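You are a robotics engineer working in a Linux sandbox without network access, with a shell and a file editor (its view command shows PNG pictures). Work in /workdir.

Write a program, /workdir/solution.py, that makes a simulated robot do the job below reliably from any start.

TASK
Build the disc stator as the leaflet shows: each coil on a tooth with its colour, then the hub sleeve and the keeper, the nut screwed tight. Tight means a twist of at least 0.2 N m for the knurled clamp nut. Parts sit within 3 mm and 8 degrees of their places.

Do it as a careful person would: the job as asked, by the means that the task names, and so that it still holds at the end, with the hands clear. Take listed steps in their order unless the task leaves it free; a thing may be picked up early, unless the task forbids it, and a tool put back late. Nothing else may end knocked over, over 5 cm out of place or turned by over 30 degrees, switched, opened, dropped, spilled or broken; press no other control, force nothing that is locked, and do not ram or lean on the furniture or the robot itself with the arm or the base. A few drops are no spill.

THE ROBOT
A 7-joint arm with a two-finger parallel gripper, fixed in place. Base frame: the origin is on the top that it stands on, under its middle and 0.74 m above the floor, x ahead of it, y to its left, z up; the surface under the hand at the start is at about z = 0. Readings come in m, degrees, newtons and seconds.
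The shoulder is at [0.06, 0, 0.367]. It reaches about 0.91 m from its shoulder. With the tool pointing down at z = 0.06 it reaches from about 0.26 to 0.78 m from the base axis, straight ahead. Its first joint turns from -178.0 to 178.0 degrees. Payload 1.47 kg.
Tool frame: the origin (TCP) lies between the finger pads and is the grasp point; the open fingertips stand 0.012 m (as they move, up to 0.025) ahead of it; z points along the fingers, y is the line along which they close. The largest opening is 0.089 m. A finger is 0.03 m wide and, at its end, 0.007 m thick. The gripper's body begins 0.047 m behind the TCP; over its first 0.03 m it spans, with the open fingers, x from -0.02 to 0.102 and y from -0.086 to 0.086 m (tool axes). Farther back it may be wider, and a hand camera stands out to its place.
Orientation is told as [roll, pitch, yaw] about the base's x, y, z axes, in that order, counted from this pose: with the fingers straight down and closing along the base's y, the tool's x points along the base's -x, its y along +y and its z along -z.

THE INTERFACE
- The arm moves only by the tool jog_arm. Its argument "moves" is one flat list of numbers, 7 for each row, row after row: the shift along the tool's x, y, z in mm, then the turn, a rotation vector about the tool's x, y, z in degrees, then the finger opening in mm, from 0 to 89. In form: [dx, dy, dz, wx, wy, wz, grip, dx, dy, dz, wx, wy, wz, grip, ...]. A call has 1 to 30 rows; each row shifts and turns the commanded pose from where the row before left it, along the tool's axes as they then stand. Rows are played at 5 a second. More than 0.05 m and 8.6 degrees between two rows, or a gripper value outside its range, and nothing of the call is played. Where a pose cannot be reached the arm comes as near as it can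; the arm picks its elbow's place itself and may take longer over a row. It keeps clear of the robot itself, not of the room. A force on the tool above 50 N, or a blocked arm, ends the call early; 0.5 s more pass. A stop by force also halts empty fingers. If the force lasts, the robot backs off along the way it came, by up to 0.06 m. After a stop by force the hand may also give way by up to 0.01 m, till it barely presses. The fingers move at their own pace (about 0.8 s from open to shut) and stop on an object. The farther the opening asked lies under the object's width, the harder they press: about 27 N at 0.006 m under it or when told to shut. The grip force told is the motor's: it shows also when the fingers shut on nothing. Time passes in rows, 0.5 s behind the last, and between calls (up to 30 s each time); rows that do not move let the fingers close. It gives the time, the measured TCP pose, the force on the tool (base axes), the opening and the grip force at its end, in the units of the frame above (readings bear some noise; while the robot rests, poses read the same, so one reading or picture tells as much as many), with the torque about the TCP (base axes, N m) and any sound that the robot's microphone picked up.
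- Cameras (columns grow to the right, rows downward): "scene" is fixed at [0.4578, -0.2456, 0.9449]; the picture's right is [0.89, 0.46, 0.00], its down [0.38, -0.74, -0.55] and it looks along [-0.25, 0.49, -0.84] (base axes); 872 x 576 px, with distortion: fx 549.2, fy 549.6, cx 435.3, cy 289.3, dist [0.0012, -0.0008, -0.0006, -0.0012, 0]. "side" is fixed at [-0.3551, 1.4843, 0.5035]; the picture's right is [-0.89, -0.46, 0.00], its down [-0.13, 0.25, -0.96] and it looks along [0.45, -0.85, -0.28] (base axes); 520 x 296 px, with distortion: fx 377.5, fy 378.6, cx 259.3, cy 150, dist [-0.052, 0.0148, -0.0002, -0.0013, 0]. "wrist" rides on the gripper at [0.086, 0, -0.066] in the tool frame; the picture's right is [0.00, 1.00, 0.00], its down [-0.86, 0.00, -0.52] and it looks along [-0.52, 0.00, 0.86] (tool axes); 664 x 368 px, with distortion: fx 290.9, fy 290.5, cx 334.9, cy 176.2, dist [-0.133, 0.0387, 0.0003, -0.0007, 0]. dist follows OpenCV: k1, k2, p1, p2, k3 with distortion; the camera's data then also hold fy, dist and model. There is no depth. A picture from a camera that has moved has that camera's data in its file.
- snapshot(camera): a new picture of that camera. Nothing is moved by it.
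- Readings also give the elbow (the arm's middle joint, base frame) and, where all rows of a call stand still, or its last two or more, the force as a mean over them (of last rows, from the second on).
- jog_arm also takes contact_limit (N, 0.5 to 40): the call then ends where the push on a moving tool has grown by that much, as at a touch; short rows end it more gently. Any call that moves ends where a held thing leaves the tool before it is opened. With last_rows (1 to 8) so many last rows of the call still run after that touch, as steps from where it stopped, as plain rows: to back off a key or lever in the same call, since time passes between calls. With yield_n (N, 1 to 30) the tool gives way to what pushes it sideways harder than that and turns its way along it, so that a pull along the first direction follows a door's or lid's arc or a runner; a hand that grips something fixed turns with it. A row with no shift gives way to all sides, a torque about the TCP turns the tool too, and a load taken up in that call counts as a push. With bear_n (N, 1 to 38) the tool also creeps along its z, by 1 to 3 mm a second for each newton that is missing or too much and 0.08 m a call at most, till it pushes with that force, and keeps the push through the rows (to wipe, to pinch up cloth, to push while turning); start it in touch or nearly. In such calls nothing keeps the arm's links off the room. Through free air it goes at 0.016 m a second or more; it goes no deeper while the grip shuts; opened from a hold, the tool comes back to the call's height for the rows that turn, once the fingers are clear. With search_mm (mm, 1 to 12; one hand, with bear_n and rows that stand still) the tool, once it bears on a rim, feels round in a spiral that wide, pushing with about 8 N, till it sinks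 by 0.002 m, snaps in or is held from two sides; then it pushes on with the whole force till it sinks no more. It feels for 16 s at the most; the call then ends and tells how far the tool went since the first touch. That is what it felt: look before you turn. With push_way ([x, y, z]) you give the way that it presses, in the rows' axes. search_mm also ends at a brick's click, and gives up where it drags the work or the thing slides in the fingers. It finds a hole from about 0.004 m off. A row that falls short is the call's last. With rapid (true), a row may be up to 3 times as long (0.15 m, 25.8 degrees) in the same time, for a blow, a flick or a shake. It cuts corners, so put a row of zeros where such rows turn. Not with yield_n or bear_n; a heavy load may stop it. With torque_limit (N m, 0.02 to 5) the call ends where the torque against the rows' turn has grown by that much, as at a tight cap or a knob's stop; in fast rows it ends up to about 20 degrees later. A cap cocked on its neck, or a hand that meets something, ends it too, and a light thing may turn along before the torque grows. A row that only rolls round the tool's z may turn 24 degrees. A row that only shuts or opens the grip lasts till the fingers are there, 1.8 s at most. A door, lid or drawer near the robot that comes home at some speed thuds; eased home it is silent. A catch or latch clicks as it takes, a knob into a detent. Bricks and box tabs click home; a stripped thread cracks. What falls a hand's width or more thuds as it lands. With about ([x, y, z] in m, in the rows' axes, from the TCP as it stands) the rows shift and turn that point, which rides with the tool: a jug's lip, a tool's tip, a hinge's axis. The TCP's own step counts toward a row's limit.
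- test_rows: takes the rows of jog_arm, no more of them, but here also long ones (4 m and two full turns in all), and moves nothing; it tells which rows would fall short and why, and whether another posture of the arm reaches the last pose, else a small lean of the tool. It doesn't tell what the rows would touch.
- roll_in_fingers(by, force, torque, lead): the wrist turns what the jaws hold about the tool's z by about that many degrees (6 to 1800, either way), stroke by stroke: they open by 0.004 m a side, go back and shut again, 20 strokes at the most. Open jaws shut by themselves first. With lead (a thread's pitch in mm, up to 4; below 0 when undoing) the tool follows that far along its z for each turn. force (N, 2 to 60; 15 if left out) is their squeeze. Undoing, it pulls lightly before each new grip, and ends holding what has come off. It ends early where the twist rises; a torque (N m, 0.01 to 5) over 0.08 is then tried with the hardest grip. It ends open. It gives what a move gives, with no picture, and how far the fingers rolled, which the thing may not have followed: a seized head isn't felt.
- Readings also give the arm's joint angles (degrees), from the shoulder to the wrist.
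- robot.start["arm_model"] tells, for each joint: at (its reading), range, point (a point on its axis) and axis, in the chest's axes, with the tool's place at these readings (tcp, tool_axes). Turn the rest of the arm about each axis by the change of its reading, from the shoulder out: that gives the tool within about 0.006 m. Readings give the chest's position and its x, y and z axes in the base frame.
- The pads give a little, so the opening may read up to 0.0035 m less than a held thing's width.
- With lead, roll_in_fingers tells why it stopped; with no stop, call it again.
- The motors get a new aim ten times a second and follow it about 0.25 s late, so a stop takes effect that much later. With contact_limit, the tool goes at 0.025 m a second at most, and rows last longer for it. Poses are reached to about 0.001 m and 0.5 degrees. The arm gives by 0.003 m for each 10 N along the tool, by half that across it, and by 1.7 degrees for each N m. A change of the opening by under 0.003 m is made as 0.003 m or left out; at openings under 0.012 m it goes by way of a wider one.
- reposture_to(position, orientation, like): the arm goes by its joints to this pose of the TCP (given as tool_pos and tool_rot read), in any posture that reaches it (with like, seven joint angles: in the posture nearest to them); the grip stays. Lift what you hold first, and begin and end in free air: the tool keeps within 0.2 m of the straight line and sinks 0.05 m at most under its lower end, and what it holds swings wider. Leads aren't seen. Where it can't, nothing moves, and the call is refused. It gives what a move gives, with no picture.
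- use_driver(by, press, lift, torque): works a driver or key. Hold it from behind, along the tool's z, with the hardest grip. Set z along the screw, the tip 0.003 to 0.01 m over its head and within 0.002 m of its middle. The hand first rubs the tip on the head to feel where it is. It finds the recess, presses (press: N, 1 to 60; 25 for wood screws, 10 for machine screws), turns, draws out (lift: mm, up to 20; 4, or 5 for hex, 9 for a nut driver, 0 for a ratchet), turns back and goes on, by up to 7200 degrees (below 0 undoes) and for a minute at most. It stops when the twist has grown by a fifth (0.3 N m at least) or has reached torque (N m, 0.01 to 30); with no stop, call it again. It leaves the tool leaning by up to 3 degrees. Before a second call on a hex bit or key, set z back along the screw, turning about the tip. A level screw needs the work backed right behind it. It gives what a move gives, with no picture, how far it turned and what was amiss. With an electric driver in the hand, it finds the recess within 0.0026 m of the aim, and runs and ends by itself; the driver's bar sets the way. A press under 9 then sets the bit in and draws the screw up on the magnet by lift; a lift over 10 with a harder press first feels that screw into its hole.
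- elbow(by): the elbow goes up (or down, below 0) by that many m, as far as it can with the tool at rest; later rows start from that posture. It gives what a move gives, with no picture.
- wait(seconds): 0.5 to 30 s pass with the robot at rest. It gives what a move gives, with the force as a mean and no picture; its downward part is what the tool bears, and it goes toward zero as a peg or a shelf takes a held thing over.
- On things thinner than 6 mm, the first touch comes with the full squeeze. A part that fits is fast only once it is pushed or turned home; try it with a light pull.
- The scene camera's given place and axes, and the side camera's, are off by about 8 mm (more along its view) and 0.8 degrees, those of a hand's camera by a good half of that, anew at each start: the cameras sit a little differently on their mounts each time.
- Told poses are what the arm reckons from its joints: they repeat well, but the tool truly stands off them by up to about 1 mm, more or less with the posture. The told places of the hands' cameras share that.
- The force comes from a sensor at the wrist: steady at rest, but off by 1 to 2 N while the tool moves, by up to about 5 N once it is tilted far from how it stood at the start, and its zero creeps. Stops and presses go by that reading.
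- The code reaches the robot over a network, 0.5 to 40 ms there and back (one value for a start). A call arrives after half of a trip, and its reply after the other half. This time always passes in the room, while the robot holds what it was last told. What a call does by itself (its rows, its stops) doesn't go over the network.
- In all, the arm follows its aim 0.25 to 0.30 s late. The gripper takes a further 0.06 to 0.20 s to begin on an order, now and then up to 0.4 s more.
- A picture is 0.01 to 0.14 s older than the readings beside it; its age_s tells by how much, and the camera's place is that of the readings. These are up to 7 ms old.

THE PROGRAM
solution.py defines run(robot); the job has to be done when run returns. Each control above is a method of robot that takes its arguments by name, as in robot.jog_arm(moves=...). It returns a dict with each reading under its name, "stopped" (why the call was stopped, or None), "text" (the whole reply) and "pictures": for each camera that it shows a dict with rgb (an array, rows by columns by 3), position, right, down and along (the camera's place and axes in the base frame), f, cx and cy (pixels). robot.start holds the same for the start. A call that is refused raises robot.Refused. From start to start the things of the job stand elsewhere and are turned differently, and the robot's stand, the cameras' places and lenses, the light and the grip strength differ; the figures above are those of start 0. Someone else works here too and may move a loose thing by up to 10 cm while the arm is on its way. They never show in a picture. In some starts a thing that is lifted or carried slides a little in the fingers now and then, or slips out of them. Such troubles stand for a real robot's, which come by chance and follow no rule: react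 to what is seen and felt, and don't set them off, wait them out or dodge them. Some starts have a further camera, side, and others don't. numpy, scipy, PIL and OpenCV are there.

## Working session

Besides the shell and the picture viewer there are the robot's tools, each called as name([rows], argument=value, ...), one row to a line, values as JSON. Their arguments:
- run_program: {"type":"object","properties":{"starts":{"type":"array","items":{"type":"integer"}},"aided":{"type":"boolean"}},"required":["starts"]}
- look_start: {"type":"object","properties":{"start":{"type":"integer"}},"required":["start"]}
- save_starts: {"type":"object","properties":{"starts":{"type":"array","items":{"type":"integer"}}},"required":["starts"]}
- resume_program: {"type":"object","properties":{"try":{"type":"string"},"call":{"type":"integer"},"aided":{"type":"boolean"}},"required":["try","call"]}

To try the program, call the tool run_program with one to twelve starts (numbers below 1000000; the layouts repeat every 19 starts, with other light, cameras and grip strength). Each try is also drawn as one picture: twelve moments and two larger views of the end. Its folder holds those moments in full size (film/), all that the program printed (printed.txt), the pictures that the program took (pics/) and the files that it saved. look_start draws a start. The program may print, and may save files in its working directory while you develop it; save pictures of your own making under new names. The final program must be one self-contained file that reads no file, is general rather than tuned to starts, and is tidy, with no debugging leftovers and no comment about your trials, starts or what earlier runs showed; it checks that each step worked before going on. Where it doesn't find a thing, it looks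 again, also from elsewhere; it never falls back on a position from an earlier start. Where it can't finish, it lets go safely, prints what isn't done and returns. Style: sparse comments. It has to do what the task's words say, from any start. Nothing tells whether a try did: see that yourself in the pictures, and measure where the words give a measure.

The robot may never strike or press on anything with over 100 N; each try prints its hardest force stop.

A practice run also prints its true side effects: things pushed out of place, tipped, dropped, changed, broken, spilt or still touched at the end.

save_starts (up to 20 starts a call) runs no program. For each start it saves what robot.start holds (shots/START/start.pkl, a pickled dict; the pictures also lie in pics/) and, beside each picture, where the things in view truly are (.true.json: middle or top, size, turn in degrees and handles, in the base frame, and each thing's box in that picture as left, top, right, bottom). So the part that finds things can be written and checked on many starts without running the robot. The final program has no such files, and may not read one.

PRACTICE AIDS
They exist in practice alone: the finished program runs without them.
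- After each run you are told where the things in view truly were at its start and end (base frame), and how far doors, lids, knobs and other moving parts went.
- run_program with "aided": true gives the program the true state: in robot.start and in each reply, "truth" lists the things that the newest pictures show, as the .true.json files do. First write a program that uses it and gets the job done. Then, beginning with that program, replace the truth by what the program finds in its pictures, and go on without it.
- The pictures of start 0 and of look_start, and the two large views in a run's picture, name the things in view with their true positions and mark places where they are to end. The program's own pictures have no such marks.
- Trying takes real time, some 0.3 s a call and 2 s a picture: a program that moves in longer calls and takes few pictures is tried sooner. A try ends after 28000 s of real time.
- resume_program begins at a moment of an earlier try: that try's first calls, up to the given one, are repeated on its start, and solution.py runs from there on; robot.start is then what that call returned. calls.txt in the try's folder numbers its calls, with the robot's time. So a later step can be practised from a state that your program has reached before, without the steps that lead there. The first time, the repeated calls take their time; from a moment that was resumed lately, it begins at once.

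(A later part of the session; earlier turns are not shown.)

```bash
cd /workdir; ls runs/003_start7 runs/003_start7/*/; cut -c1-420 runs/003_start7/printed.txt | head -40; cat runs/003_start7/calls.txt | cut -c1-200 | head -8
```

```text
runs/003_start7:
calls.txt
film
film.png
pics
printed.txt
s0.pkl
s1.pkl
s2.pkl
s3.pkl
s4.pkl
s5.pkl
s6.pkl
sc.pkl
sc2.pkl
solution.py
w0.pkl

runs/003_start7/film/:
00_0s.png
01_5s.png
02_5s.png
03_12s.png
04_17s.png
05_17s.png
06_23s.png
07_23s.png
08_26s.png
09_30s.png
10_30s.png
11_30s.png

runs/003_start7/pics/:
000_scene.json
000_scene.png
000_side.json
000_side.png
000_wrist.json
000_wrist.png
003_wrist.json
003_wrist.png
005_wrist.json
005_wrist.png
008_wrist.json
008_wrist.png
010_wrist.json
010_wrist.png
013_wrist.json
013_wrist.png
015_wrist.json
015_wrist.png
017_wrist.json
017_wrist.png
038_scene.json
038_scene.png
040_scene.json
040_scene.png
041_wrist.json
041_wrist.png
go [0.234 0.413 0.2  ] err [-0.9  0.8  0. ] [0.1 0.  0.1] F [-0.4, 0.1, 0.1] [-0.01, -0.05, 0.0] w 0.0887 0.0 None t 2.4 1.4 [71.2, 6.9, -3.9, 131.6, 0.7, 41.5, -113.3]
go [0.234 0.413 0.2  ] err [-0.5  0.  -0.1] [0.1 0.  0.1] F [-0.3, 0.1, 0.0] [-0.01, -0.05, 0.0] w 0.0887 0.1 None t 3.2 0.6 [71.1, 6.8, -4.0, 131.7, 0.7, 41.4, -113.4]
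snap 0.8392391204833984
go [0.234 0.413 0.12 ] err [ 0.5 -1.1  0.1] [-0.3  0.1 -0.3] F [0.0, 0.4, -0.1] [-0.05, -0.01, 0.0] w 0.0887 0.0 None t 4.2 0.8 [72.8, 17.9, -5.5, 133.3, 3.5, 29.2, -115.2]
snap 0.7894577980041504
go [0.274 0.413 0.09 ] err [ 0.2  0.8 -0.3] [ 0.  -0.2  0.1] F [-0.2, -0.3, 0.1] [0.04, -0.03, 0.0] w 0.0887 0.1 None t 5.4 0.8 [68.0, 24.9, -5.0, 129.3, 4.5, 25.9, -120.6]
snap 1.0990381240844727
go [0.234 0.413 0.12 ] err [ 0.2 -0.8  0.8] [ 0.04 -0.14 -0.  ] F [-0.2, -0.2, 0.0] [0.03, -0.02, 0.01] w 0.0887 0.1 None t 8.4 1.4 [60.0, 17.7, 6.8, 133.7, -4.5, 28.7, -169.6]
snap 0.7665376663208008
go [0.234 0.413 0.12 ] err [-0.7  0.3 -0.3] [ 0.05  0.36 -7.5 ] F [-0.3, 0.2, 0.0] [-0.03, -0.04, 0.0] w 0.0887 0.2 None t 11.7 1.7 [-9.1, 89.8, 89.8, 126.3, -89.7, 89.5, -175.2]
snap 1.4263415336608887
go [0.204 0.465 0.12 ] err [ 26.1 -46.8  -0.5] [ 0.05  0.36 -7.  ] F [-0.2, -0.1, -0.3] [0.01, -0.03, 0.0] w 0.0887 0.0 None t 12.5 0.4 [-8.0, 89.7, 89.7, 125.7, -89.6, 89.4, -175.3]
snap 0.6148207187652588
go [0.234 0.413 0.12 ] err [-4.   5.2 -0.5] [ -0.15   0.35 -67.  ] F [-0.2, -0.1, -0.2] [0.02, -0.04, 0.0] w 0.0887 0.0 None t 13.3 0.5 [-8.0, 89.7, 89.7, 125.7, -89.6, 89.3, -175.3]
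snap 0.6647946834564209
taken
dict_keys(['stopped', 'text', 'taken', 'truth', 'pictures']) {'position': array([0.2643, 0.3388, 0.1852]), 'right': array([-0.9203, -0.3912,  0.005 ]), 'down': array([-0.3316,  0.7866,  0.5208]), 'along': array([-0.2077,  0.4777, -0.8536]), 'f': 290.9, 'cx': 334.9, 'cy': 176.2, 'fy': 290.5, 'dist': array([-0.133 ,  0.0387,  0.0003, -0.0007,  0.    ]), 'model': 'radial', 'age_s': 0.035}
{'stopped': None, 'text': "would fall short: row 1 (row 1: the arm would meet the robot's body; short by 0.139 m and 0.0 degrees; another posture of the arm reaches the last pose)", 'would fall short': "row 1 (row 1: the arm would meet the robot's body; short by 0.139 m and 0.0 degrees; another posture of the arm reaches the last pose)", 'truth': [{'name': 'toothed stator disc', 'centre': [0.234, 0.413, 0.029], 'size
{'stopped': None, 'text': 'would fall short: row 1 (row 1: joint 7 at its end (1 is at the shoulder); short by 0.285 m and 0.0 degrees; no clear posture reaches the last pose from here)', 'would fall short': 'row 1 (row 1: joint 7 at its end (1 is at the shoulder); short by 0.285 m and 0.0 degrees; no clear posture reaches the last pose from here)', 'truth': [{'name': 'toothed stator disc', 'centre': [0.234, 0.413, 0
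{'stopped': None, 'text': 'would fall short: row 1 (row 1: joint 7 at its end (1 is at the shoulder); short by 0.494 m and 0.0 degrees; another posture of the arm reaches the last pose)', 'would fall short': 'row 1 (row 1: joint 7 at its end (1 is at the shoulder); short by 0.494 m and 0.0 degrees; another posture of the arm reaches the last pose)', 'truth': [{'name': 'toothed stator disc', 'centre': [0.234, 0.413, 0
14.2 [0.23, 0.4182, 0.1195] [0.3, -0.2, 113.0]
15.0 [0.23, 0.4182, 0.1195] [0.3, -0.2, 113.0]
15.8 [0.23, 0.4182, 0.1195] [0.3, -0.2, 113.0]
16.6 [0.23, 0.4182, 0.1195] [0.3, -0.2, 113.0]
17.3 [0.23, 0.4182, 0.1195] [0.3, -0.2, 113.0]
18.1 [0.23, 0.4182, 0.1195] [0.3, -0.2, 113.0]
18.9 [0.2305, 0.4173, 0.1195] [0.3, -0.2, 112.5]
19.7 [0.2305, 0.4173, 0.1195] [0.3, -0.2, 112.5]
20.5 [0.2305, 0.4173, 0.1195] [0.3, -0.2, 112.5]
21.3 [0.2305, 0.4173, 0.1195] [0.3, -0.2, 112.5]
22.1 [0.2302, 0.4183, 0.1195] [0.3, -0.2, 113.0]
22.9 [0.2301, 0.4183, 0.1195] [0.3, -0.2, 113.0]
23.9 [0.2301, 0.4183, 0.1195] [0.3, -0.2, 113.0]
24.9 [0.2301, 0.4183, 0.1195] [0.3, -0.2, 113.0]
go [0.234 0.413 0.12 ] err [0.4 0.5 0.7] [-0.1 -0.2  0.2] F [-0.1, 0.1, -0.1] [0.0, -0.01, 0.0] w 0.0887 0.1 None t 26.1 0.6 [-8.8, 88.7, 89.6, 126.3, -89.3, 89.1, -152.8]
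go [0.234 0.413 0.12 ] err [ 0.8  0.7 -1.2] [-0.1 -0.1  0.1] F [-0.2, -0.2, 0.2] [0.04, -0.03, 0.0] w 0.0 22.7 None t 29.9 1.7 [-8.9, 88.0, 89.1, 126.2, -89.0, 88.2, -62.8]
1 2.4 s jog_arm
2 3.2 s jog_arm
3 3.2 s snapshot
4 4.2 s jog_arm
5 4.3 s snapshot
6 5.4 s jog_arm
7 5.4 s snapshot
8 8.4 s jog_arm
```

View /workdir/runs/003_start7/film.png

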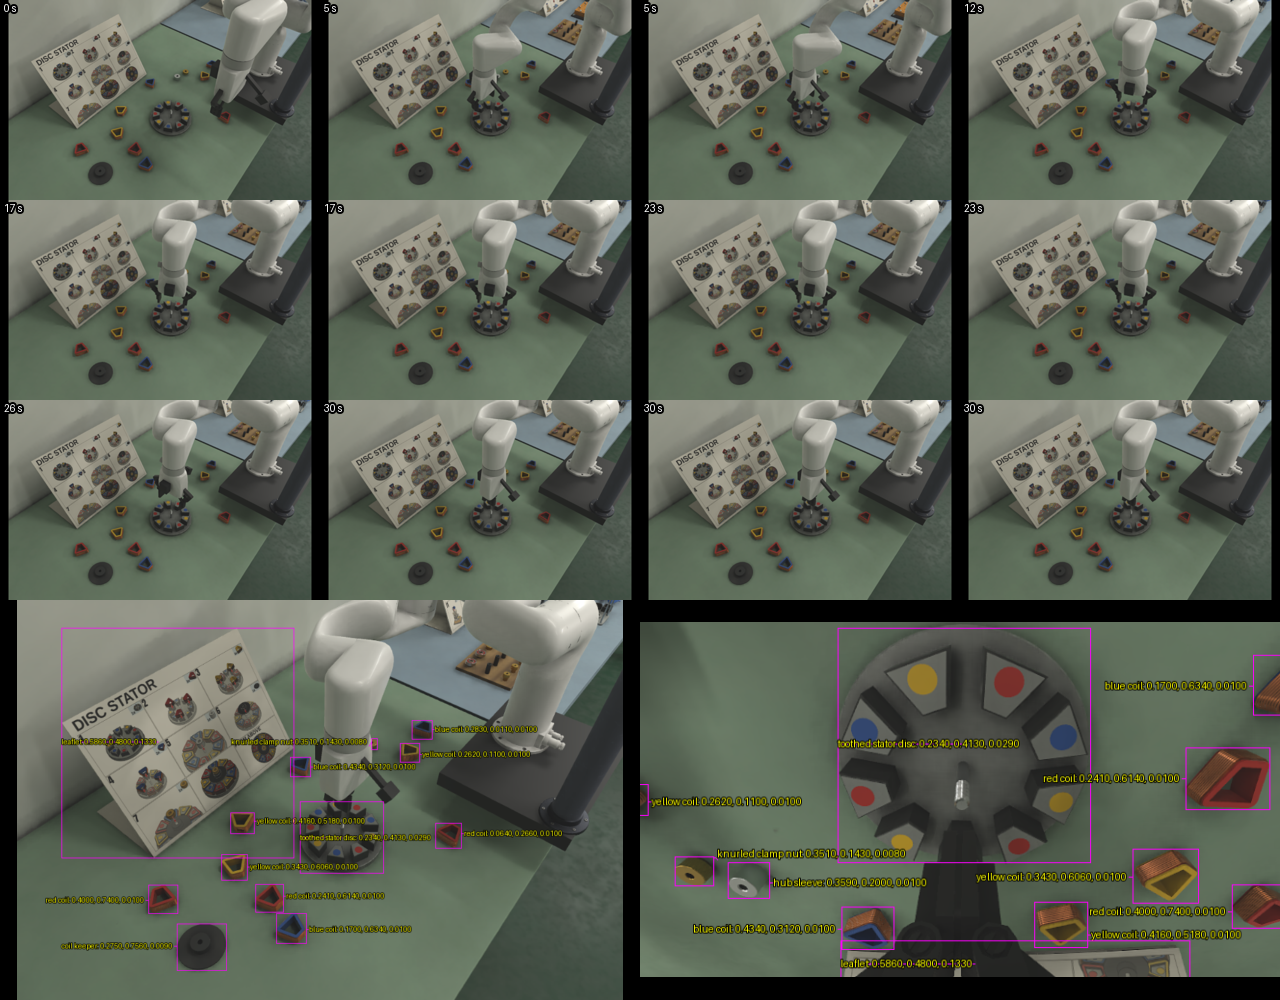

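```bash
cd /workdir; python3 -c "
import cv2,numpy as np
ims=[cv2.resize(cv2.imread(f'runs/003_start7/pics/{s}_wrist.png'),None,fx=1.5,fy=1.5,interpolation=cv2.INTER_CUBIC) for s in ['003','005','008','041']]
cv2.imwrite('v/a.png',np.clip(np.vstack([np.hstack(ims[:2]),np.hstack(ims[2:])])*1.3,0,255).astype(np.uint8))
"
```

```text
(no output)
```

View /workdir/v/a.png

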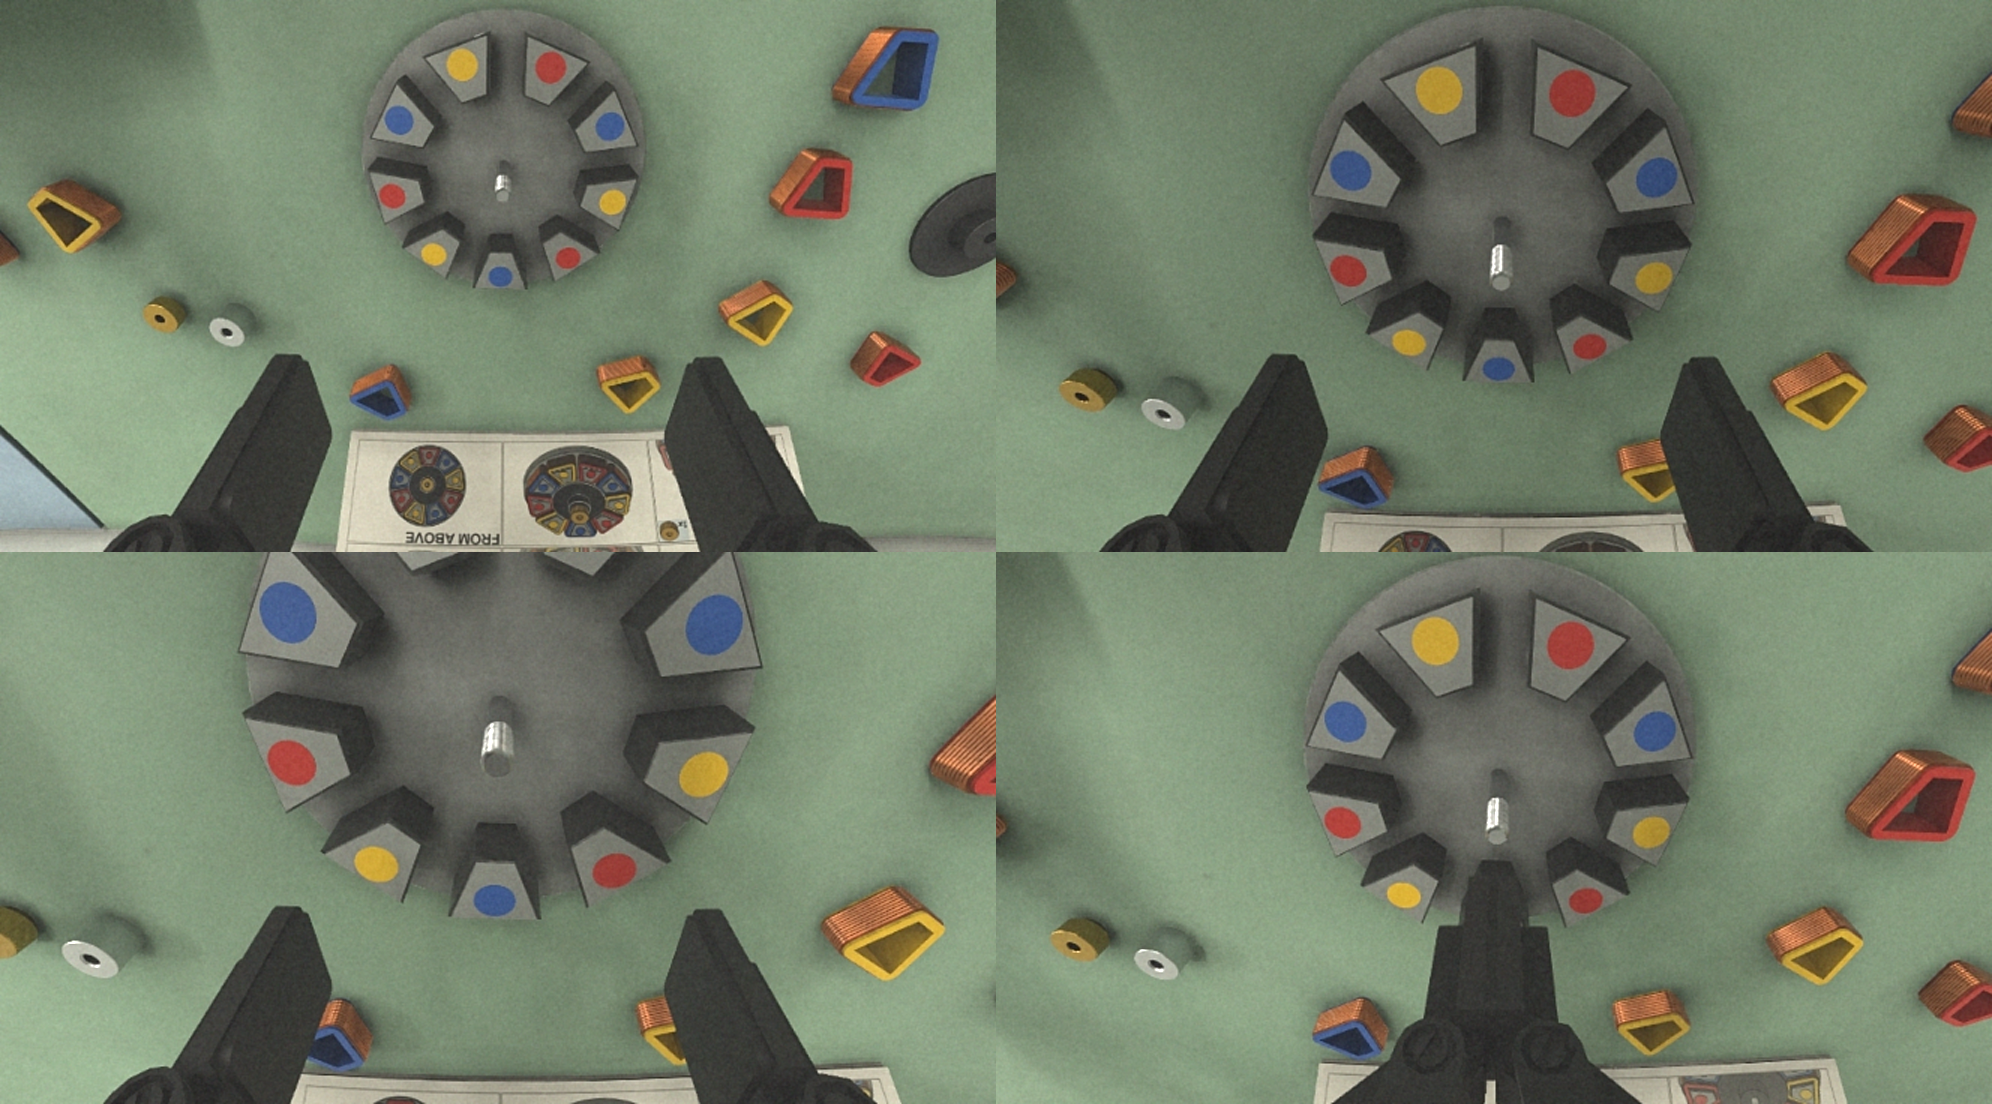

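```bash
cd /workdir; cat > dev/cam.py <<'E'
import pickle, json, numpy as np, cv2
class Cam:
    def __init__(s,p):
        s.rgb=p.get('rgb'); s.c=np.array(p['position'],float); s.R=np.array([p['right'],p['down'],p['along']],float)
        s.K=np.array([[p['f'],0,p['cx']],[0,p.get('fy',p['f']),p['cy']],[0,0,1]]); s.dist=np.array(p.get('dist',np.zeros(5)),float)
    def px(s,P):
        q=(np.asarray(P,float)-s.c)@s.R.T; z=np.maximum(q[...,2],1e-3); x=q[...,0]/z; y=q[...,1]/z
        k1,k2,p1,p2,k3=s.dist; r=x*x+y*y; g=1+r*(k1+r*(k2+r*k3))
        return np.stack([s.K[0,0]*(x*g+2*p1*x*y+p2*(r+2*x*x))+s.K[0,2], s.K[1,1]*(y*g+p1*(r+2*y*y)+2*p2*x*y)+s.K[1,2]],-1)
    def ray(s,uv):
        uv=np.asarray(uv,float); n=cv2.undistortPointsIter(uv.reshape(-1,1,2),s.K,s.dist,None,None,(3,30,1e-9)).reshape(uv.shape)
        return np.concatenate([n,np.ones(n.shape[:-1]+(1,))],-1)@s.R
    def on(s,uv,z):
        r=s.ray(uv); return s.c+r*((z-s.c[2])/r[...,2:])
    def top(s,x0,x1,y0,y1,z,res):
        X,Y=np.meshgrid(np.arange(x0,x1,res),np.arange(y1,y0,-res)); uv=s.px(np.stack([X,Y,np.full_like(X,z)],-1)).astype(np.float32)
        return cv2.remap(s.rgb,uv[...,0],uv[...,1],cv2.INTER_CUBIC)
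def start(s): return pickle.load(open(f'/workdir/shots/{s}/start.pkl','rb'))
def truth(s):
    th={}
    for c in start(s)['pictures']:
        for x in json.load(open(f'/workdir/shots/{s}/pics/000_{c}.true.json'))['things']: th[(x['name'],tuple(x['centre']))]=x
    return list(th.values())
def show(im,name='a',gain=1.3): cv2.imwrite(f'/workdir/v/{name}.png',np.clip(im[...,::-1]*gain,0,255).astype(np.uint8))
def grid(ims,n):
    ims=list(ims)
    while len(ims)%n: ims.append(np.zeros_like(ims[0]))
    return np.vstack([np.hstack(ims[i:i+n]) for i in range(0,len(ims),n)])
E
cat > dev/t1.py <<'E'
from cam import *
ims=[]
for s in [0,1,2,4,5,8,9,10,11,13,15,17]:
    c=Cam(start(s)['pictures']['scene'])
    im=c.top(-0.2,0.25,-0.2,0.25,0.1,0.0012).copy()
    for x in np.arange(-0.2,0.25,0.05):
        for y in np.arange(-0.2,0.25,0.05):
            cv2.circle(im,(int((x+0.2)/0.0012),int((0.25-y)/0.0012)),1,(255,0,0) if abs(x)+abs(y)>0.01 else (0,255,255),-1)
    ims.append(im)
show(grid(ims,4),gain=1.8)
E
cd dev; python3 t1.py
```

```text
(no output)
```

View /workdir/v/a.png

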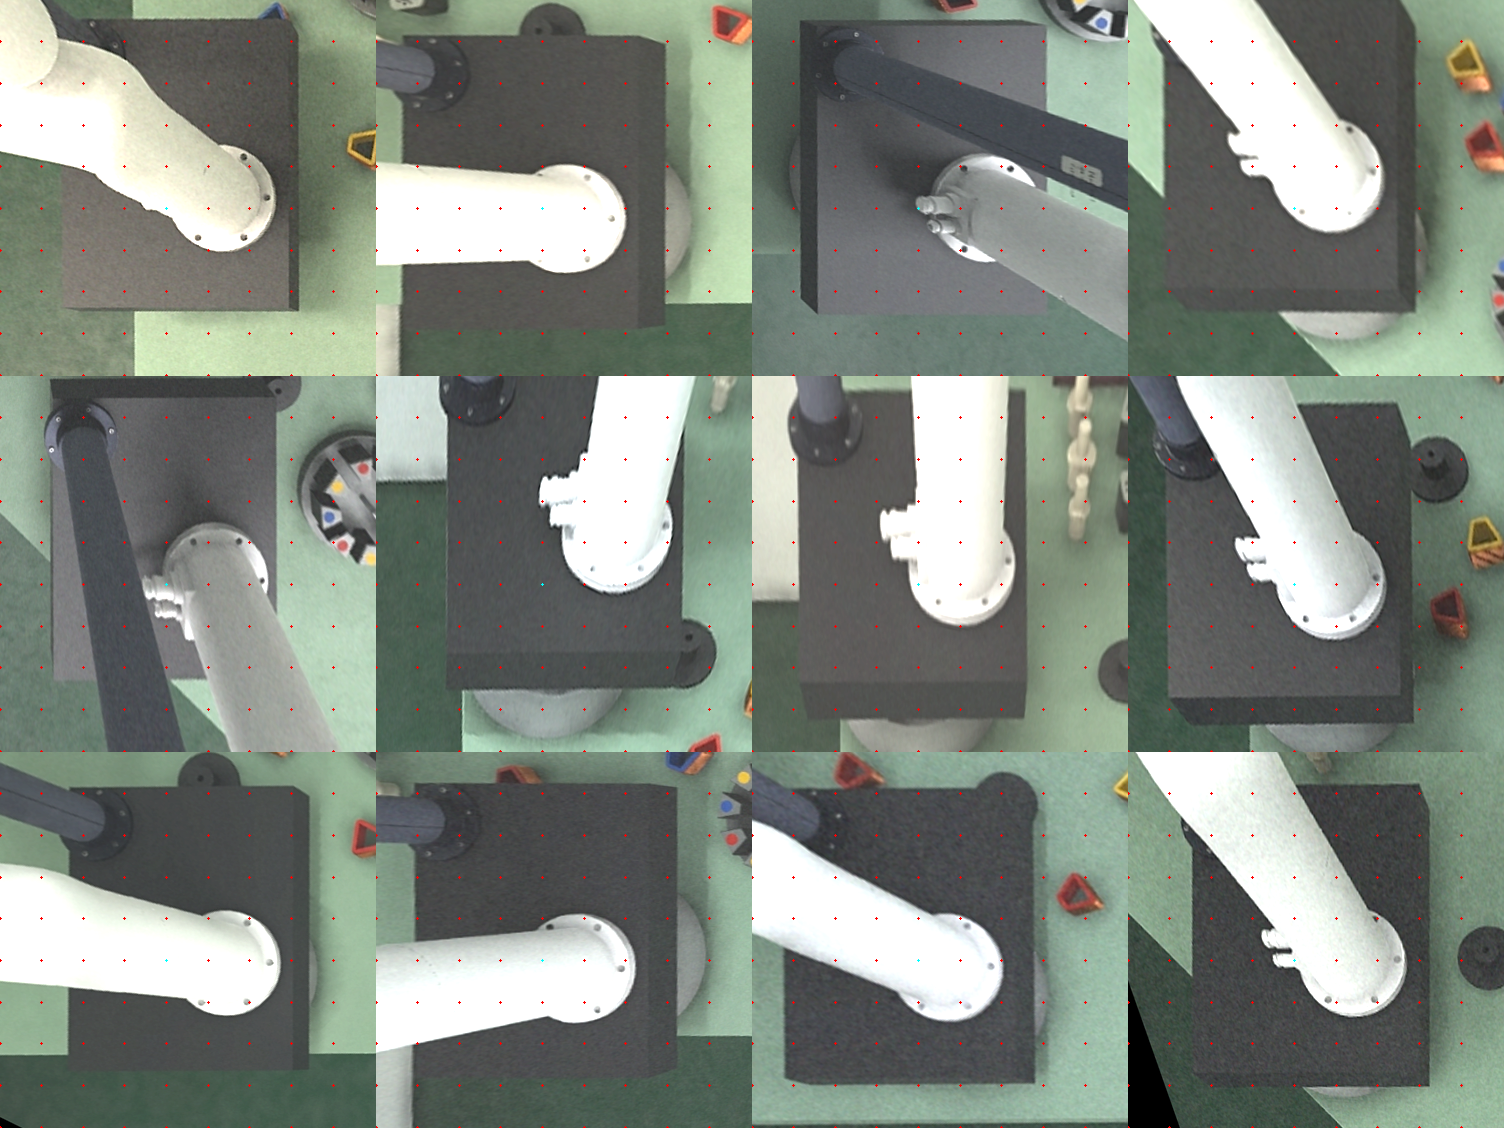

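```bash
cd /workdir/dev; cat > t2.py <<'E'
from cam import *
for s in range(19):
    T=truth(s); parts=[t for t in T if any(k in t['name'] for k in ('coil','sleeve','nut','stator'))]
    lf=[t for t in T if t['name']=='leaflet']
    out=[]
    for t in parts:
        x,y,_=t['centre']; r=np.hypot(x-0.06,y)
        dp=np.hypot(max(abs(x)-0.14,0),max(y-0.21,-0.135-y,0))
        n=t['name'].split()[0]+t['name'].split()[1][:1]
        ax=abs((t['yaw']-np.degrees(np.arctan2(y,x-0.06))+90)%180-90)
        if r>0.69: out.append('%s FAR %.3f(%d)'%(n,r,ax))
        if dp<(0.1 if 'stator' not in t['name'] else 0.18): out.append('%s plate %.3f r%.2f'%(n,dp,r))
        if lf:
            l=lf[0]; a=np.radians(l['yaw']); d=np.array([x,y])-l['centre'][:2]; u=d@[np.cos(a),np.sin(a)]; v=d@[-np.sin(a),np.cos(a)]
            dl=np.hypot(max(abs(u)-0.21,0),max(abs(v)-0.0965,0))
            if dl<(0.07 if 'stator' not in t['name'] else 0.16): out.append('%s leaf %.3f(%.2f,%.2f)'%(n,dl,u,v))
    P=np.array([t['centre'][:2] for t in parts]); D=np.linalg.norm(P[:,None]-P,axis=2)+np.eye(len(P))
    print(s,len(parts),'min %.3f disc %.3f'%(D.min(),D[0].min()),'; '.join(out))
E
python3 t2.py
```

```text
0 13 min 0.092 disc 0.137 tootheds plate 0.174 r0.39; yellowc plate 0.065 r0.17; bluec FAR 0.747(2); redc FAR 0.788(45); bluec plate 0.045 r0.26
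1 13 min 0.089 disc 0.164 redc plate 0.055 r0.28; yellowc FAR 0.755(52); hubs leaf 0.069(0.16,-0.17); coilk plate 0.037 r0.28
2 13 min 0.079 disc 0.150 tootheds plate 0.167 r0.35; redc FAR 0.775(43); yellowc leaf 0.063(-0.09,-0.16); redc plate 0.025 r0.24; coilk plate 0.076 r0.31
3 13 min 0.081 disc 0.138 redc FAR 0.731(49); bluec FAR 0.700(62); hubs FAR 0.695(82)
4 13 min 0.069 disc 0.165 tootheds plate 0.143 r0.24; redc plate 0.051 r0.18; bluec plate 0.094 r0.25; yellowc plate 0.032 r0.25; coilk plate 0.057 r0.27
5 13 min 0.055 disc 0.146 tootheds plate 0.171 r0.25; coilk plate 0.049 r0.21
6 13 min 0.076 disc 0.151 yellowc FAR 0.719(73); coilk plate 0.051 r0.20
7 13 min 0.058 disc 0.201 redc plate 0.056 r0.27; redc FAR 0.814(88); coilk FAR 0.786(43)
8 13 min 0.074 disc 0.161 redc plate 0.064 r0.21; yellowc leaf 0.062(0.01,-0.16); coilk plate 0.038 r0.12
9 13 min 0.077 disc 0.148 yellowc leaf 0.053(-0.13,-0.15); bluec FAR 0.746(4); yellowc leaf 0.063(-0.21,-0.16); hubs FAR 0.698(38)
10 13 min 0.078 disc 0.194 tootheds plate 0.079 r0.23; redc plate 0.020 r0.12; yellowc plate 0.068 r0.22; coilk plate 0.058 r0.28
11 13 min 0.080 disc 0.171 tootheds plate 0.165 r0.39; tootheds leaf 0.132(0.12,-0.23); redc plate 0.048 r0.22; yellowc FAR 0.700(67); bluec leaf 0.056(-0.06,-0.15); coilk plate 0.050 r0.28
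12 13 min 0.087 disc 0.158 redc leaf 0.059(-0.27,-0.07); yellowc plate 0.045 r0.21; hubs FAR 0.714(16); knurledc FAR 0.715(8)
13 13 min 0.096 disc 0.160 tootheds plate 0.091 r0.25; redc plate 0.019 r0.30; bluec plate 0.053 r0.26
14 13 min 0.090 disc 0.161 yellowc plate 0.054 r0.21; redc plate 0.074 r0.16; yellowc plate 0.022 r0.12; hubs FAR 0.797(19); coilk plate 0.048 r0.18; knurledc FAR 0.769(28)
15 13 min 0.091 disc 0.167 redc plate 0.016 r0.16; redc plate 0.071 r0.34; yellowc leaf 0.061(-0.17,-0.16); hubs FAR 0.698(78); coilk plate 0.038 r0.25
16 13 min 0.074 disc 0.135 bluec FAR 0.763(4); coilk plate 0.075 r0.29
17 13 min 0.105 disc 0.153 redc leaf 0.050(0.04,-0.15); yellowc FAR 0.712(57); bluec FAR 0.729(18); yellowc leaf 0.054(-0.07,-0.15); coilk plate 0.054 r0.15
18 13 min 0.096 disc 0.151 tootheds plate 0.120 r0.27; redc plate 0.032 r0.17; yellowc FAR 0.695(78); yellowc plate 0.046 r0.14; coilk plate 0.077 r0.19
```

```bash
cd /workdir; cat > dev/base.py <<'E'
import time, pickle, os
import numpy as np, cv2
from scipy.spatial.transform import Rotation as Rot
R0=np.diag([-1.,1,-1])
def rot_of(rpy): return Rot.from_euler('xyz',rpy,degrees=True).as_matrix()@R0
def down(yaw): return rot_of([0,0,yaw])
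class Arm:
    def __init__(s,robot):
        s.r=robot; s.take(robot.start); s.grip=89; s.sync(); s.k=0
    def sync(s): s.cp=s.p.copy(); s.cR=s.R.copy()
    def take(s,d):
        s.d=d; s.p=np.array(d['tool_pos']); s.R=rot_of(d['tool_rot']); return d
    def rows(s,p,R,grip,step=0.045,ang=8):
        rv=Rot.from_matrix(s.cR.T@R).as_rotvec()
        n=max(1,int(np.ceil(max(np.linalg.norm(p-s.cp)/step,np.degrees(np.linalg.norm(rv))/ang))))
        out=[];Rk=s.cR
        for i in range(n):
            out+=list(Rk.T@(p-s.cp)/n*1000)+list(np.degrees(rv)/n)+[grip]
            Rk=Rk@Rot.from_rotvec(rv/n).as_matrix()
        return [float(x) for x in out]
    def log(s,tag,t=None):
        d=s.d
        print(tag,np.round(s.cp,4),'err',np.round((s.p-s.cp)*1000,1),np.round(np.degrees(Rot.from_matrix(s.R@s.cR.T).as_rotvec()),2),'F',d['ft_force'],d['moment'],'w',d['grip_width'],d['grip_force'],d['stopped'],'t',d['time_s'],d['joint angles'])
    def go(s,p,R=None,grip=None,step=0.045,**k):
        if grip is not None: s.grip=grip
        if R is None: R=s.cR
        p=np.array(p,float)
        d=s.take(s.r.jog_arm(moves=s.rows(p,R,s.grip,step),**k))
        s.cp=p; s.cR=R; s.log('go')
        if d['stopped']: s.sync()
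        return d
    def snap(s,cam='wrist',name=None):
        e=s.r.snapshot(camera=cam); pickle.dump({**s.d,**e},open('%s.pkl'%(name or 's%02d'%s.k),'wb')); s.k+=1
        return e
E
cat dev/base.py > solution.py; cat >> solution.py <<'E'
def run(robot):
    a=Arm(robot)
    T={}
    for t in robot.start['truth']: T.setdefault(t['name'],[]).append(t)
    c=np.array(T['toothed stator disc'][0]['centre']); c[2]=0
    a.go(c+[0,0,0.12],down(0))
    rng=np.random.default_rng(0)
    for i in range(8): a.go(c+[0,0,0.12]+rng.normal(size=3)*0.01)
    print('small')
    p=a.cp.copy()
    for i in range(8): a.go(p+[0.0004*(i+1),0,0])
    for i in range(4): a.go(p+[0.0032,0.0004*(i+1),0])
    for i in range(4): a.go(p+[0.0032,0.0016,-0.0004*(i+1)])
    print('cal')
    for yaw,off,z in [(0,0.0,0.12),(-60,0.0,0.12),(-120,0.01,0.11),(-180,0,0.12),(-240,0,0.13),(-180,0.0,0.17),(-120,0.04,0.09),(-60,0.03,0.08)]:
        R=down(yaw)
        a.go(c+[0,0,z]-R[:,0]*off,R); a.snap()
    print('touch')
    q=np.array([0.06,0.45,0])
    a.go(q+[0,0,0.12],down(-90))
    for g in [89,70,55,42,28,0]:
        a.go(q+[0,0,0.035],grip=g); a.go(q+[0,0,0.035])
        d=a.go(q+[0,0,0.0],step=0.002,contact_limit=3); print(a.p)
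    print(d['text'])
    a.go(q+[0,0,0.12],grip=89)
    for t in T['red coil'][:1]+T['yellow coil'][1:2]:
        p=np.array(t['centre']); p[2]=0
        for dy,z in [(-90,0.06),(-90,0.1),(-30,0.06),(-150,0.06)]:
            R=down(dy); a.go(p+[0,0,z]-R[:,0]*0.03,R); a.snap()
    t=T['red coil'][0]; p=np.array(t['centre']); p[2]=0
    R=down(t['yaw']-90); a.go(p+[0,0,0.08],R,grip=60); a.snap()
    a.go(p+[0,0,0.032]); a.snap(); a.go(p+[0,0,0.032],grip=30); a.snap(); a.go(p+[0,0,0.08]); a.snap(); a.snap('scene')
E
```

```text
(no output)
```

run_program(starts=[7])

```text
start 7: the program crashed; ended at 0 s after 0 calls; force stops 0; side effects: none; picture: runs/004_start7/film.png
truly, at the start (base frame, m): toothed stator disc middle [0.234, 0.413, 0.029], turned -112.0 degrees; red coil middle [0.241, 0.614, 0.01], turned -2.0 degrees; yellow coil middle [0.262, 0.11, 0.01], turned 30.0 degrees; blue coil middle [0.17, 0.634, 0.01], turned -2.0 degrees; red coil middle [0.064, 0.266, 0.01], turned 87.0 degrees; yellow coil middle [0.416, 0.518, 0.01], turned -51.0 degrees; blue coil middle [0.283, 0.011, 0.01], turned 101.0 degrees; red coil middle [0.4, 0.74, 0.01], turned 154.0 degrees; yellow coil middle [0.343, 0.606, 0.01], turned -33.0 degrees; blue coil middle [0.434, 0.312, 0.01], turned -148.0 degrees; hub sleeve middle [0.359, 0.2, 0.01], turned -160.0 degrees; coil keeper middle [0.275, 0.756, 0.009], turned -62.0 degrees; knurled clamp nut middle [0.351, 0.143, 0.008], turned 122.0 degrees
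truly, at the end (base frame, m): toothed stator disc middle [0.234, 0.413, 0.029], turned -112.0 degrees; red coil middle [0.241, 0.614, 0.01], turned -2.0 degrees; yellow coil middle [0.262, 0.11, 0.01], turned 30.0 degrees; blue coil middle [0.17, 0.634, 0.01], turned -2.0 degrees; red coil middle [0.064, 0.266, 0.01], turned 87.0 degrees; yellow coil middle [0.416, 0.518, 0.01], turned -51.0 degrees; blue coil middle [0.283, 0.011, 0.01], turned 101.0 degrees; red coil middle [0.4, 0.74, 0.01], turned 154.0 degrees; yellow coil middle [0.343, 0.606, 0.01], turned -33.0 degrees; blue coil middle [0.434, 0.312, 0.01], turned -148.0 degrees; hub sleeve middle [0.359, 0.2, 0.01], turned -160.0 degrees; coil keeper middle [0.275, 0.756, 0.009], turned -62.0 degrees; knurled clamp nut middle [0.351, 0.143, 0.008], turned 122.0 degrees
Traceback (most recent call last):
  File "solution.py", line 38, in run
    for t in robot.start['truth']: T.setdefault(t['name'],[]).append(t)
             ~~~~~~~~~~~^^^^^^^^^
KeyError: 'truth'
```

run_program(starts=[7], aided=true)

```text
start 7: the program ran to its end; ended at 92 s after 86 calls; force stops 0; side effects: none; picture: runs/005_start7/film.png
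truly, at the start (base frame, m): toothed stator disc middle [0.234, 0.413, 0.029], turned -112.0 degrees; red coil middle [0.241, 0.614, 0.01], turned -2.0 degrees; yellow coil middle [0.262, 0.11, 0.01], turned 30.0 degrees; blue coil middle [0.17, 0.634, 0.01], turned -2.0 degrees; red coil middle [0.064, 0.266, 0.01], turned 87.0 degrees; yellow coil middle [0.416, 0.518, 0.01], turned -51.0 degrees; blue coil middle [0.283, 0.011, 0.01], turned 101.0 degrees; red coil middle [0.4, 0.74, 0.01], turned 154.0 degrees; yellow coil middle [0.343, 0.606, 0.01], turned -33.0 degrees; blue coil middle [0.434, 0.312, 0.01], turned -148.0 degrees; hub sleeve middle [0.359, 0.2, 0.01], turned -160.0 degrees; coil keeper middle [0.275, 0.756, 0.009], turned -62.0 degrees; knurled clamp nut middle [0.351, 0.143, 0.008], turned 122.0 degrees
truly, at the end (base frame, m): toothed stator disc middle [0.234, 0.413, 0.029], turned -112.0 degrees; red coil middle [0.212, 0.692, 0.01], turned -11.0 degrees; yellow coil middle [0.262, 0.11, 0.01], turned 30.0 degrees; blue coil middle [0.17, 0.634, 0.01], turned -2.0 degrees; red coil middle [0.064, 0.266, 0.01], turned 87.0 degrees; yellow coil middle [0.416, 0.518, 0.01], turned -51.0 degrees; blue coil middle [0.283, 0.011, 0.01], turned 101.0 degrees; red coil middle [0.4, 0.74, 0.01], turned 154.0 degrees; yellow coil middle [0.343, 0.606, 0.01], turned -33.0 degrees; blue coil middle [0.434, 0.312, 0.01], turned -148.0 degrees; hub sleeve middle [0.359, 0.2, 0.01], turned -160.0 degrees; coil keeper middle [0.275, 0.756, 0.009], turned -62.0 degrees; knurled clamp nut middle [0.351, 0.143, 0.008], turned 122.0 degrees; leaflet middle [0.586, 0.48, 0.133], turned -90.0 degrees; small bore guide middle [0.218, 1.01, 0.022],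 turned -90.0 degrees; small square core middle [0.295, 1.033, 0.013], turned -80.0 degrees
s z of: [220.0, -220.0]
chest position: [-0.0001, 0.0001, 0.367]
chest axes: [[1.0, 0.0, 0.0], [0.0, 1.0, 0.0], [0.0, 0.0, 1.0]]
stopped in row 8: the force on the tool changed by as much as was asked; the commanded pose now lies on the row's line, as far along as the tool got
go [0.06 0.45 0.12] err [ 0.  -0.3 -0.4] [-0.4 -0.  -0.1] F [-0.3, 0.1, 0.1] [-0.02, -0.04, 0.0] w 0.0887 0.1 None t 66.9 [104.2, 18.8, -13.6, 132.7, 8.8, 29.6, -6.5]
go [0.241 0.584 0.06 ] err [ 0.1 -0.4 -0.5] [-0.5  0.1  0.1] F [-0.4, -0.2, -0.1] [0.04, -0.05, 0.0] w 0.0887 0.0 None t 68.7 [82.3, 50.2, -11.5, 90.0, 13.3, 41.7, -25.3]
go [0.241 0.584 0.1  ] err [ 0.5 -0.1 -0.1] [-0.3 -0.   0.1] F [-0.3, -0.3, -0.1] [0.04, -0.04, 0.0] w 0.0887 0.1 None t 69.6 [82.7, 45.3, -12.1, 91.2, 12.0, 45.0, -24.6]
go [0.267 0.599 0.06 ] err [ 0.6 -0.5  0.3] [-0.24 -0.21 -0.  ] F [-0.4, -0.3, 0.3] [0.04, -0.04, 0.0] w 0.0887 0.2 None t 71.8 [71.9, 53.0, -1.2, 83.3, 1.0, 43.9, -79.6]
go [0.215 0.599 0.06 ] err [ 0.7 -0.5 -1.2] [-0.1   0.17 -0.2 ] F [-0.3, -0.1, 0.2] [0.03, -0.05, 0.0] w 0.0887 0.1 None t 75.7 [94.3, 53.8, -23.7, 87.3, 27.6, 44.8, 29.5]
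go [0.416 0.488 0.06 ] err [-0.7 -0.7 -0.2] [-0.2  0.3 -0.3] F [-0.5, 0.0, 0.1] [-0.01, -0.07, 0.0] w 0.0887 0.0 None t 78.7 [65.1, 48.9, -13.2, 92.7, 15.6, 40.5, -45.5]
go [0.416 0.488 0.1  ] err [-0.1 -1.  -0.6] [-0.1  0.3 -0.3] F [-0.4, 0.2, 0.1] [-0.01, -0.05, 0.0] w 0.0887 0.0 None t 80.3 [65.4, 44.2, -13.9, 93.7, 14.1, 44.2, -44.6]
go [0.442 0.503 0.06 ] err [ 0.1 -1.  -0.2] [-0.24 -0.21 -0.2 ] F [-0.6, -0.1, -0.1] [0.02, -0.1, 0.0] w 0.0887 0.0 None t 82.6 [54.2, 52.5, -1.7, 84.4, 1.5, 43.2, -97.8]
go [0.39  0.503 0.06 ] err [ 1.2 -1.3 -0.4] [-0.05  0.09 -0.1 ] F [-0.5, -0.1, 0.4] [0.01, -0.08, 0.0] w 0.0887 0.0 None t 86.4 [77.2, 51.2, -24.5, 92.7, 28.7, 42.5, 9.4]
go [0.241 0.614 0.08 ] err [ 1.4 -0.8 -1.5] [-0.21 -0.19 -0.1 ] F [-0.6, 0.2, 0.0] [-0.03, -0.1, 0.0] w 0.0597 0.0 None t 88.6 [83.6, 53.0, -13.6, 81.4, 14.4, 47.5, -22.4]
go [0.241 0.614 0.032] err [ 1.1 -0.6 -1.1] [-0.2  -0.09 -0.2 ] F [-0.5, -0.1, 0.3] [0.02, -0.07, 0.0] w 0.0597 0.0 None t 89.6 [82.5, 58.8, -12.0, 79.3, 14.8, 43.6, -22.4]
go [0.241 0.614 0.032] err [ 1.2 -0.8 -1.2] [-0.2  -0.09 -0.2 ] F [-0.6, -0.1, 0.0] [0.01, -0.09, 0.0] w 0.0296 0.0 None t 90.8 [82.5, 58.8, -12.0, 79.4, 14.8, 43.5, -22.4]
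go [0.241 0.614 0.08 ] err [ 1.3 -1.1 -1.3] [-0.1 -0.1 -0.2] F [-0.7, -0.2, 0.3] [0.03, -0.09, 0.0] w 0.0296 0.0 None t 92.0 [84.0, 53.0, -14.0, 81.5, 15.0, 47.4, -22.6]
```

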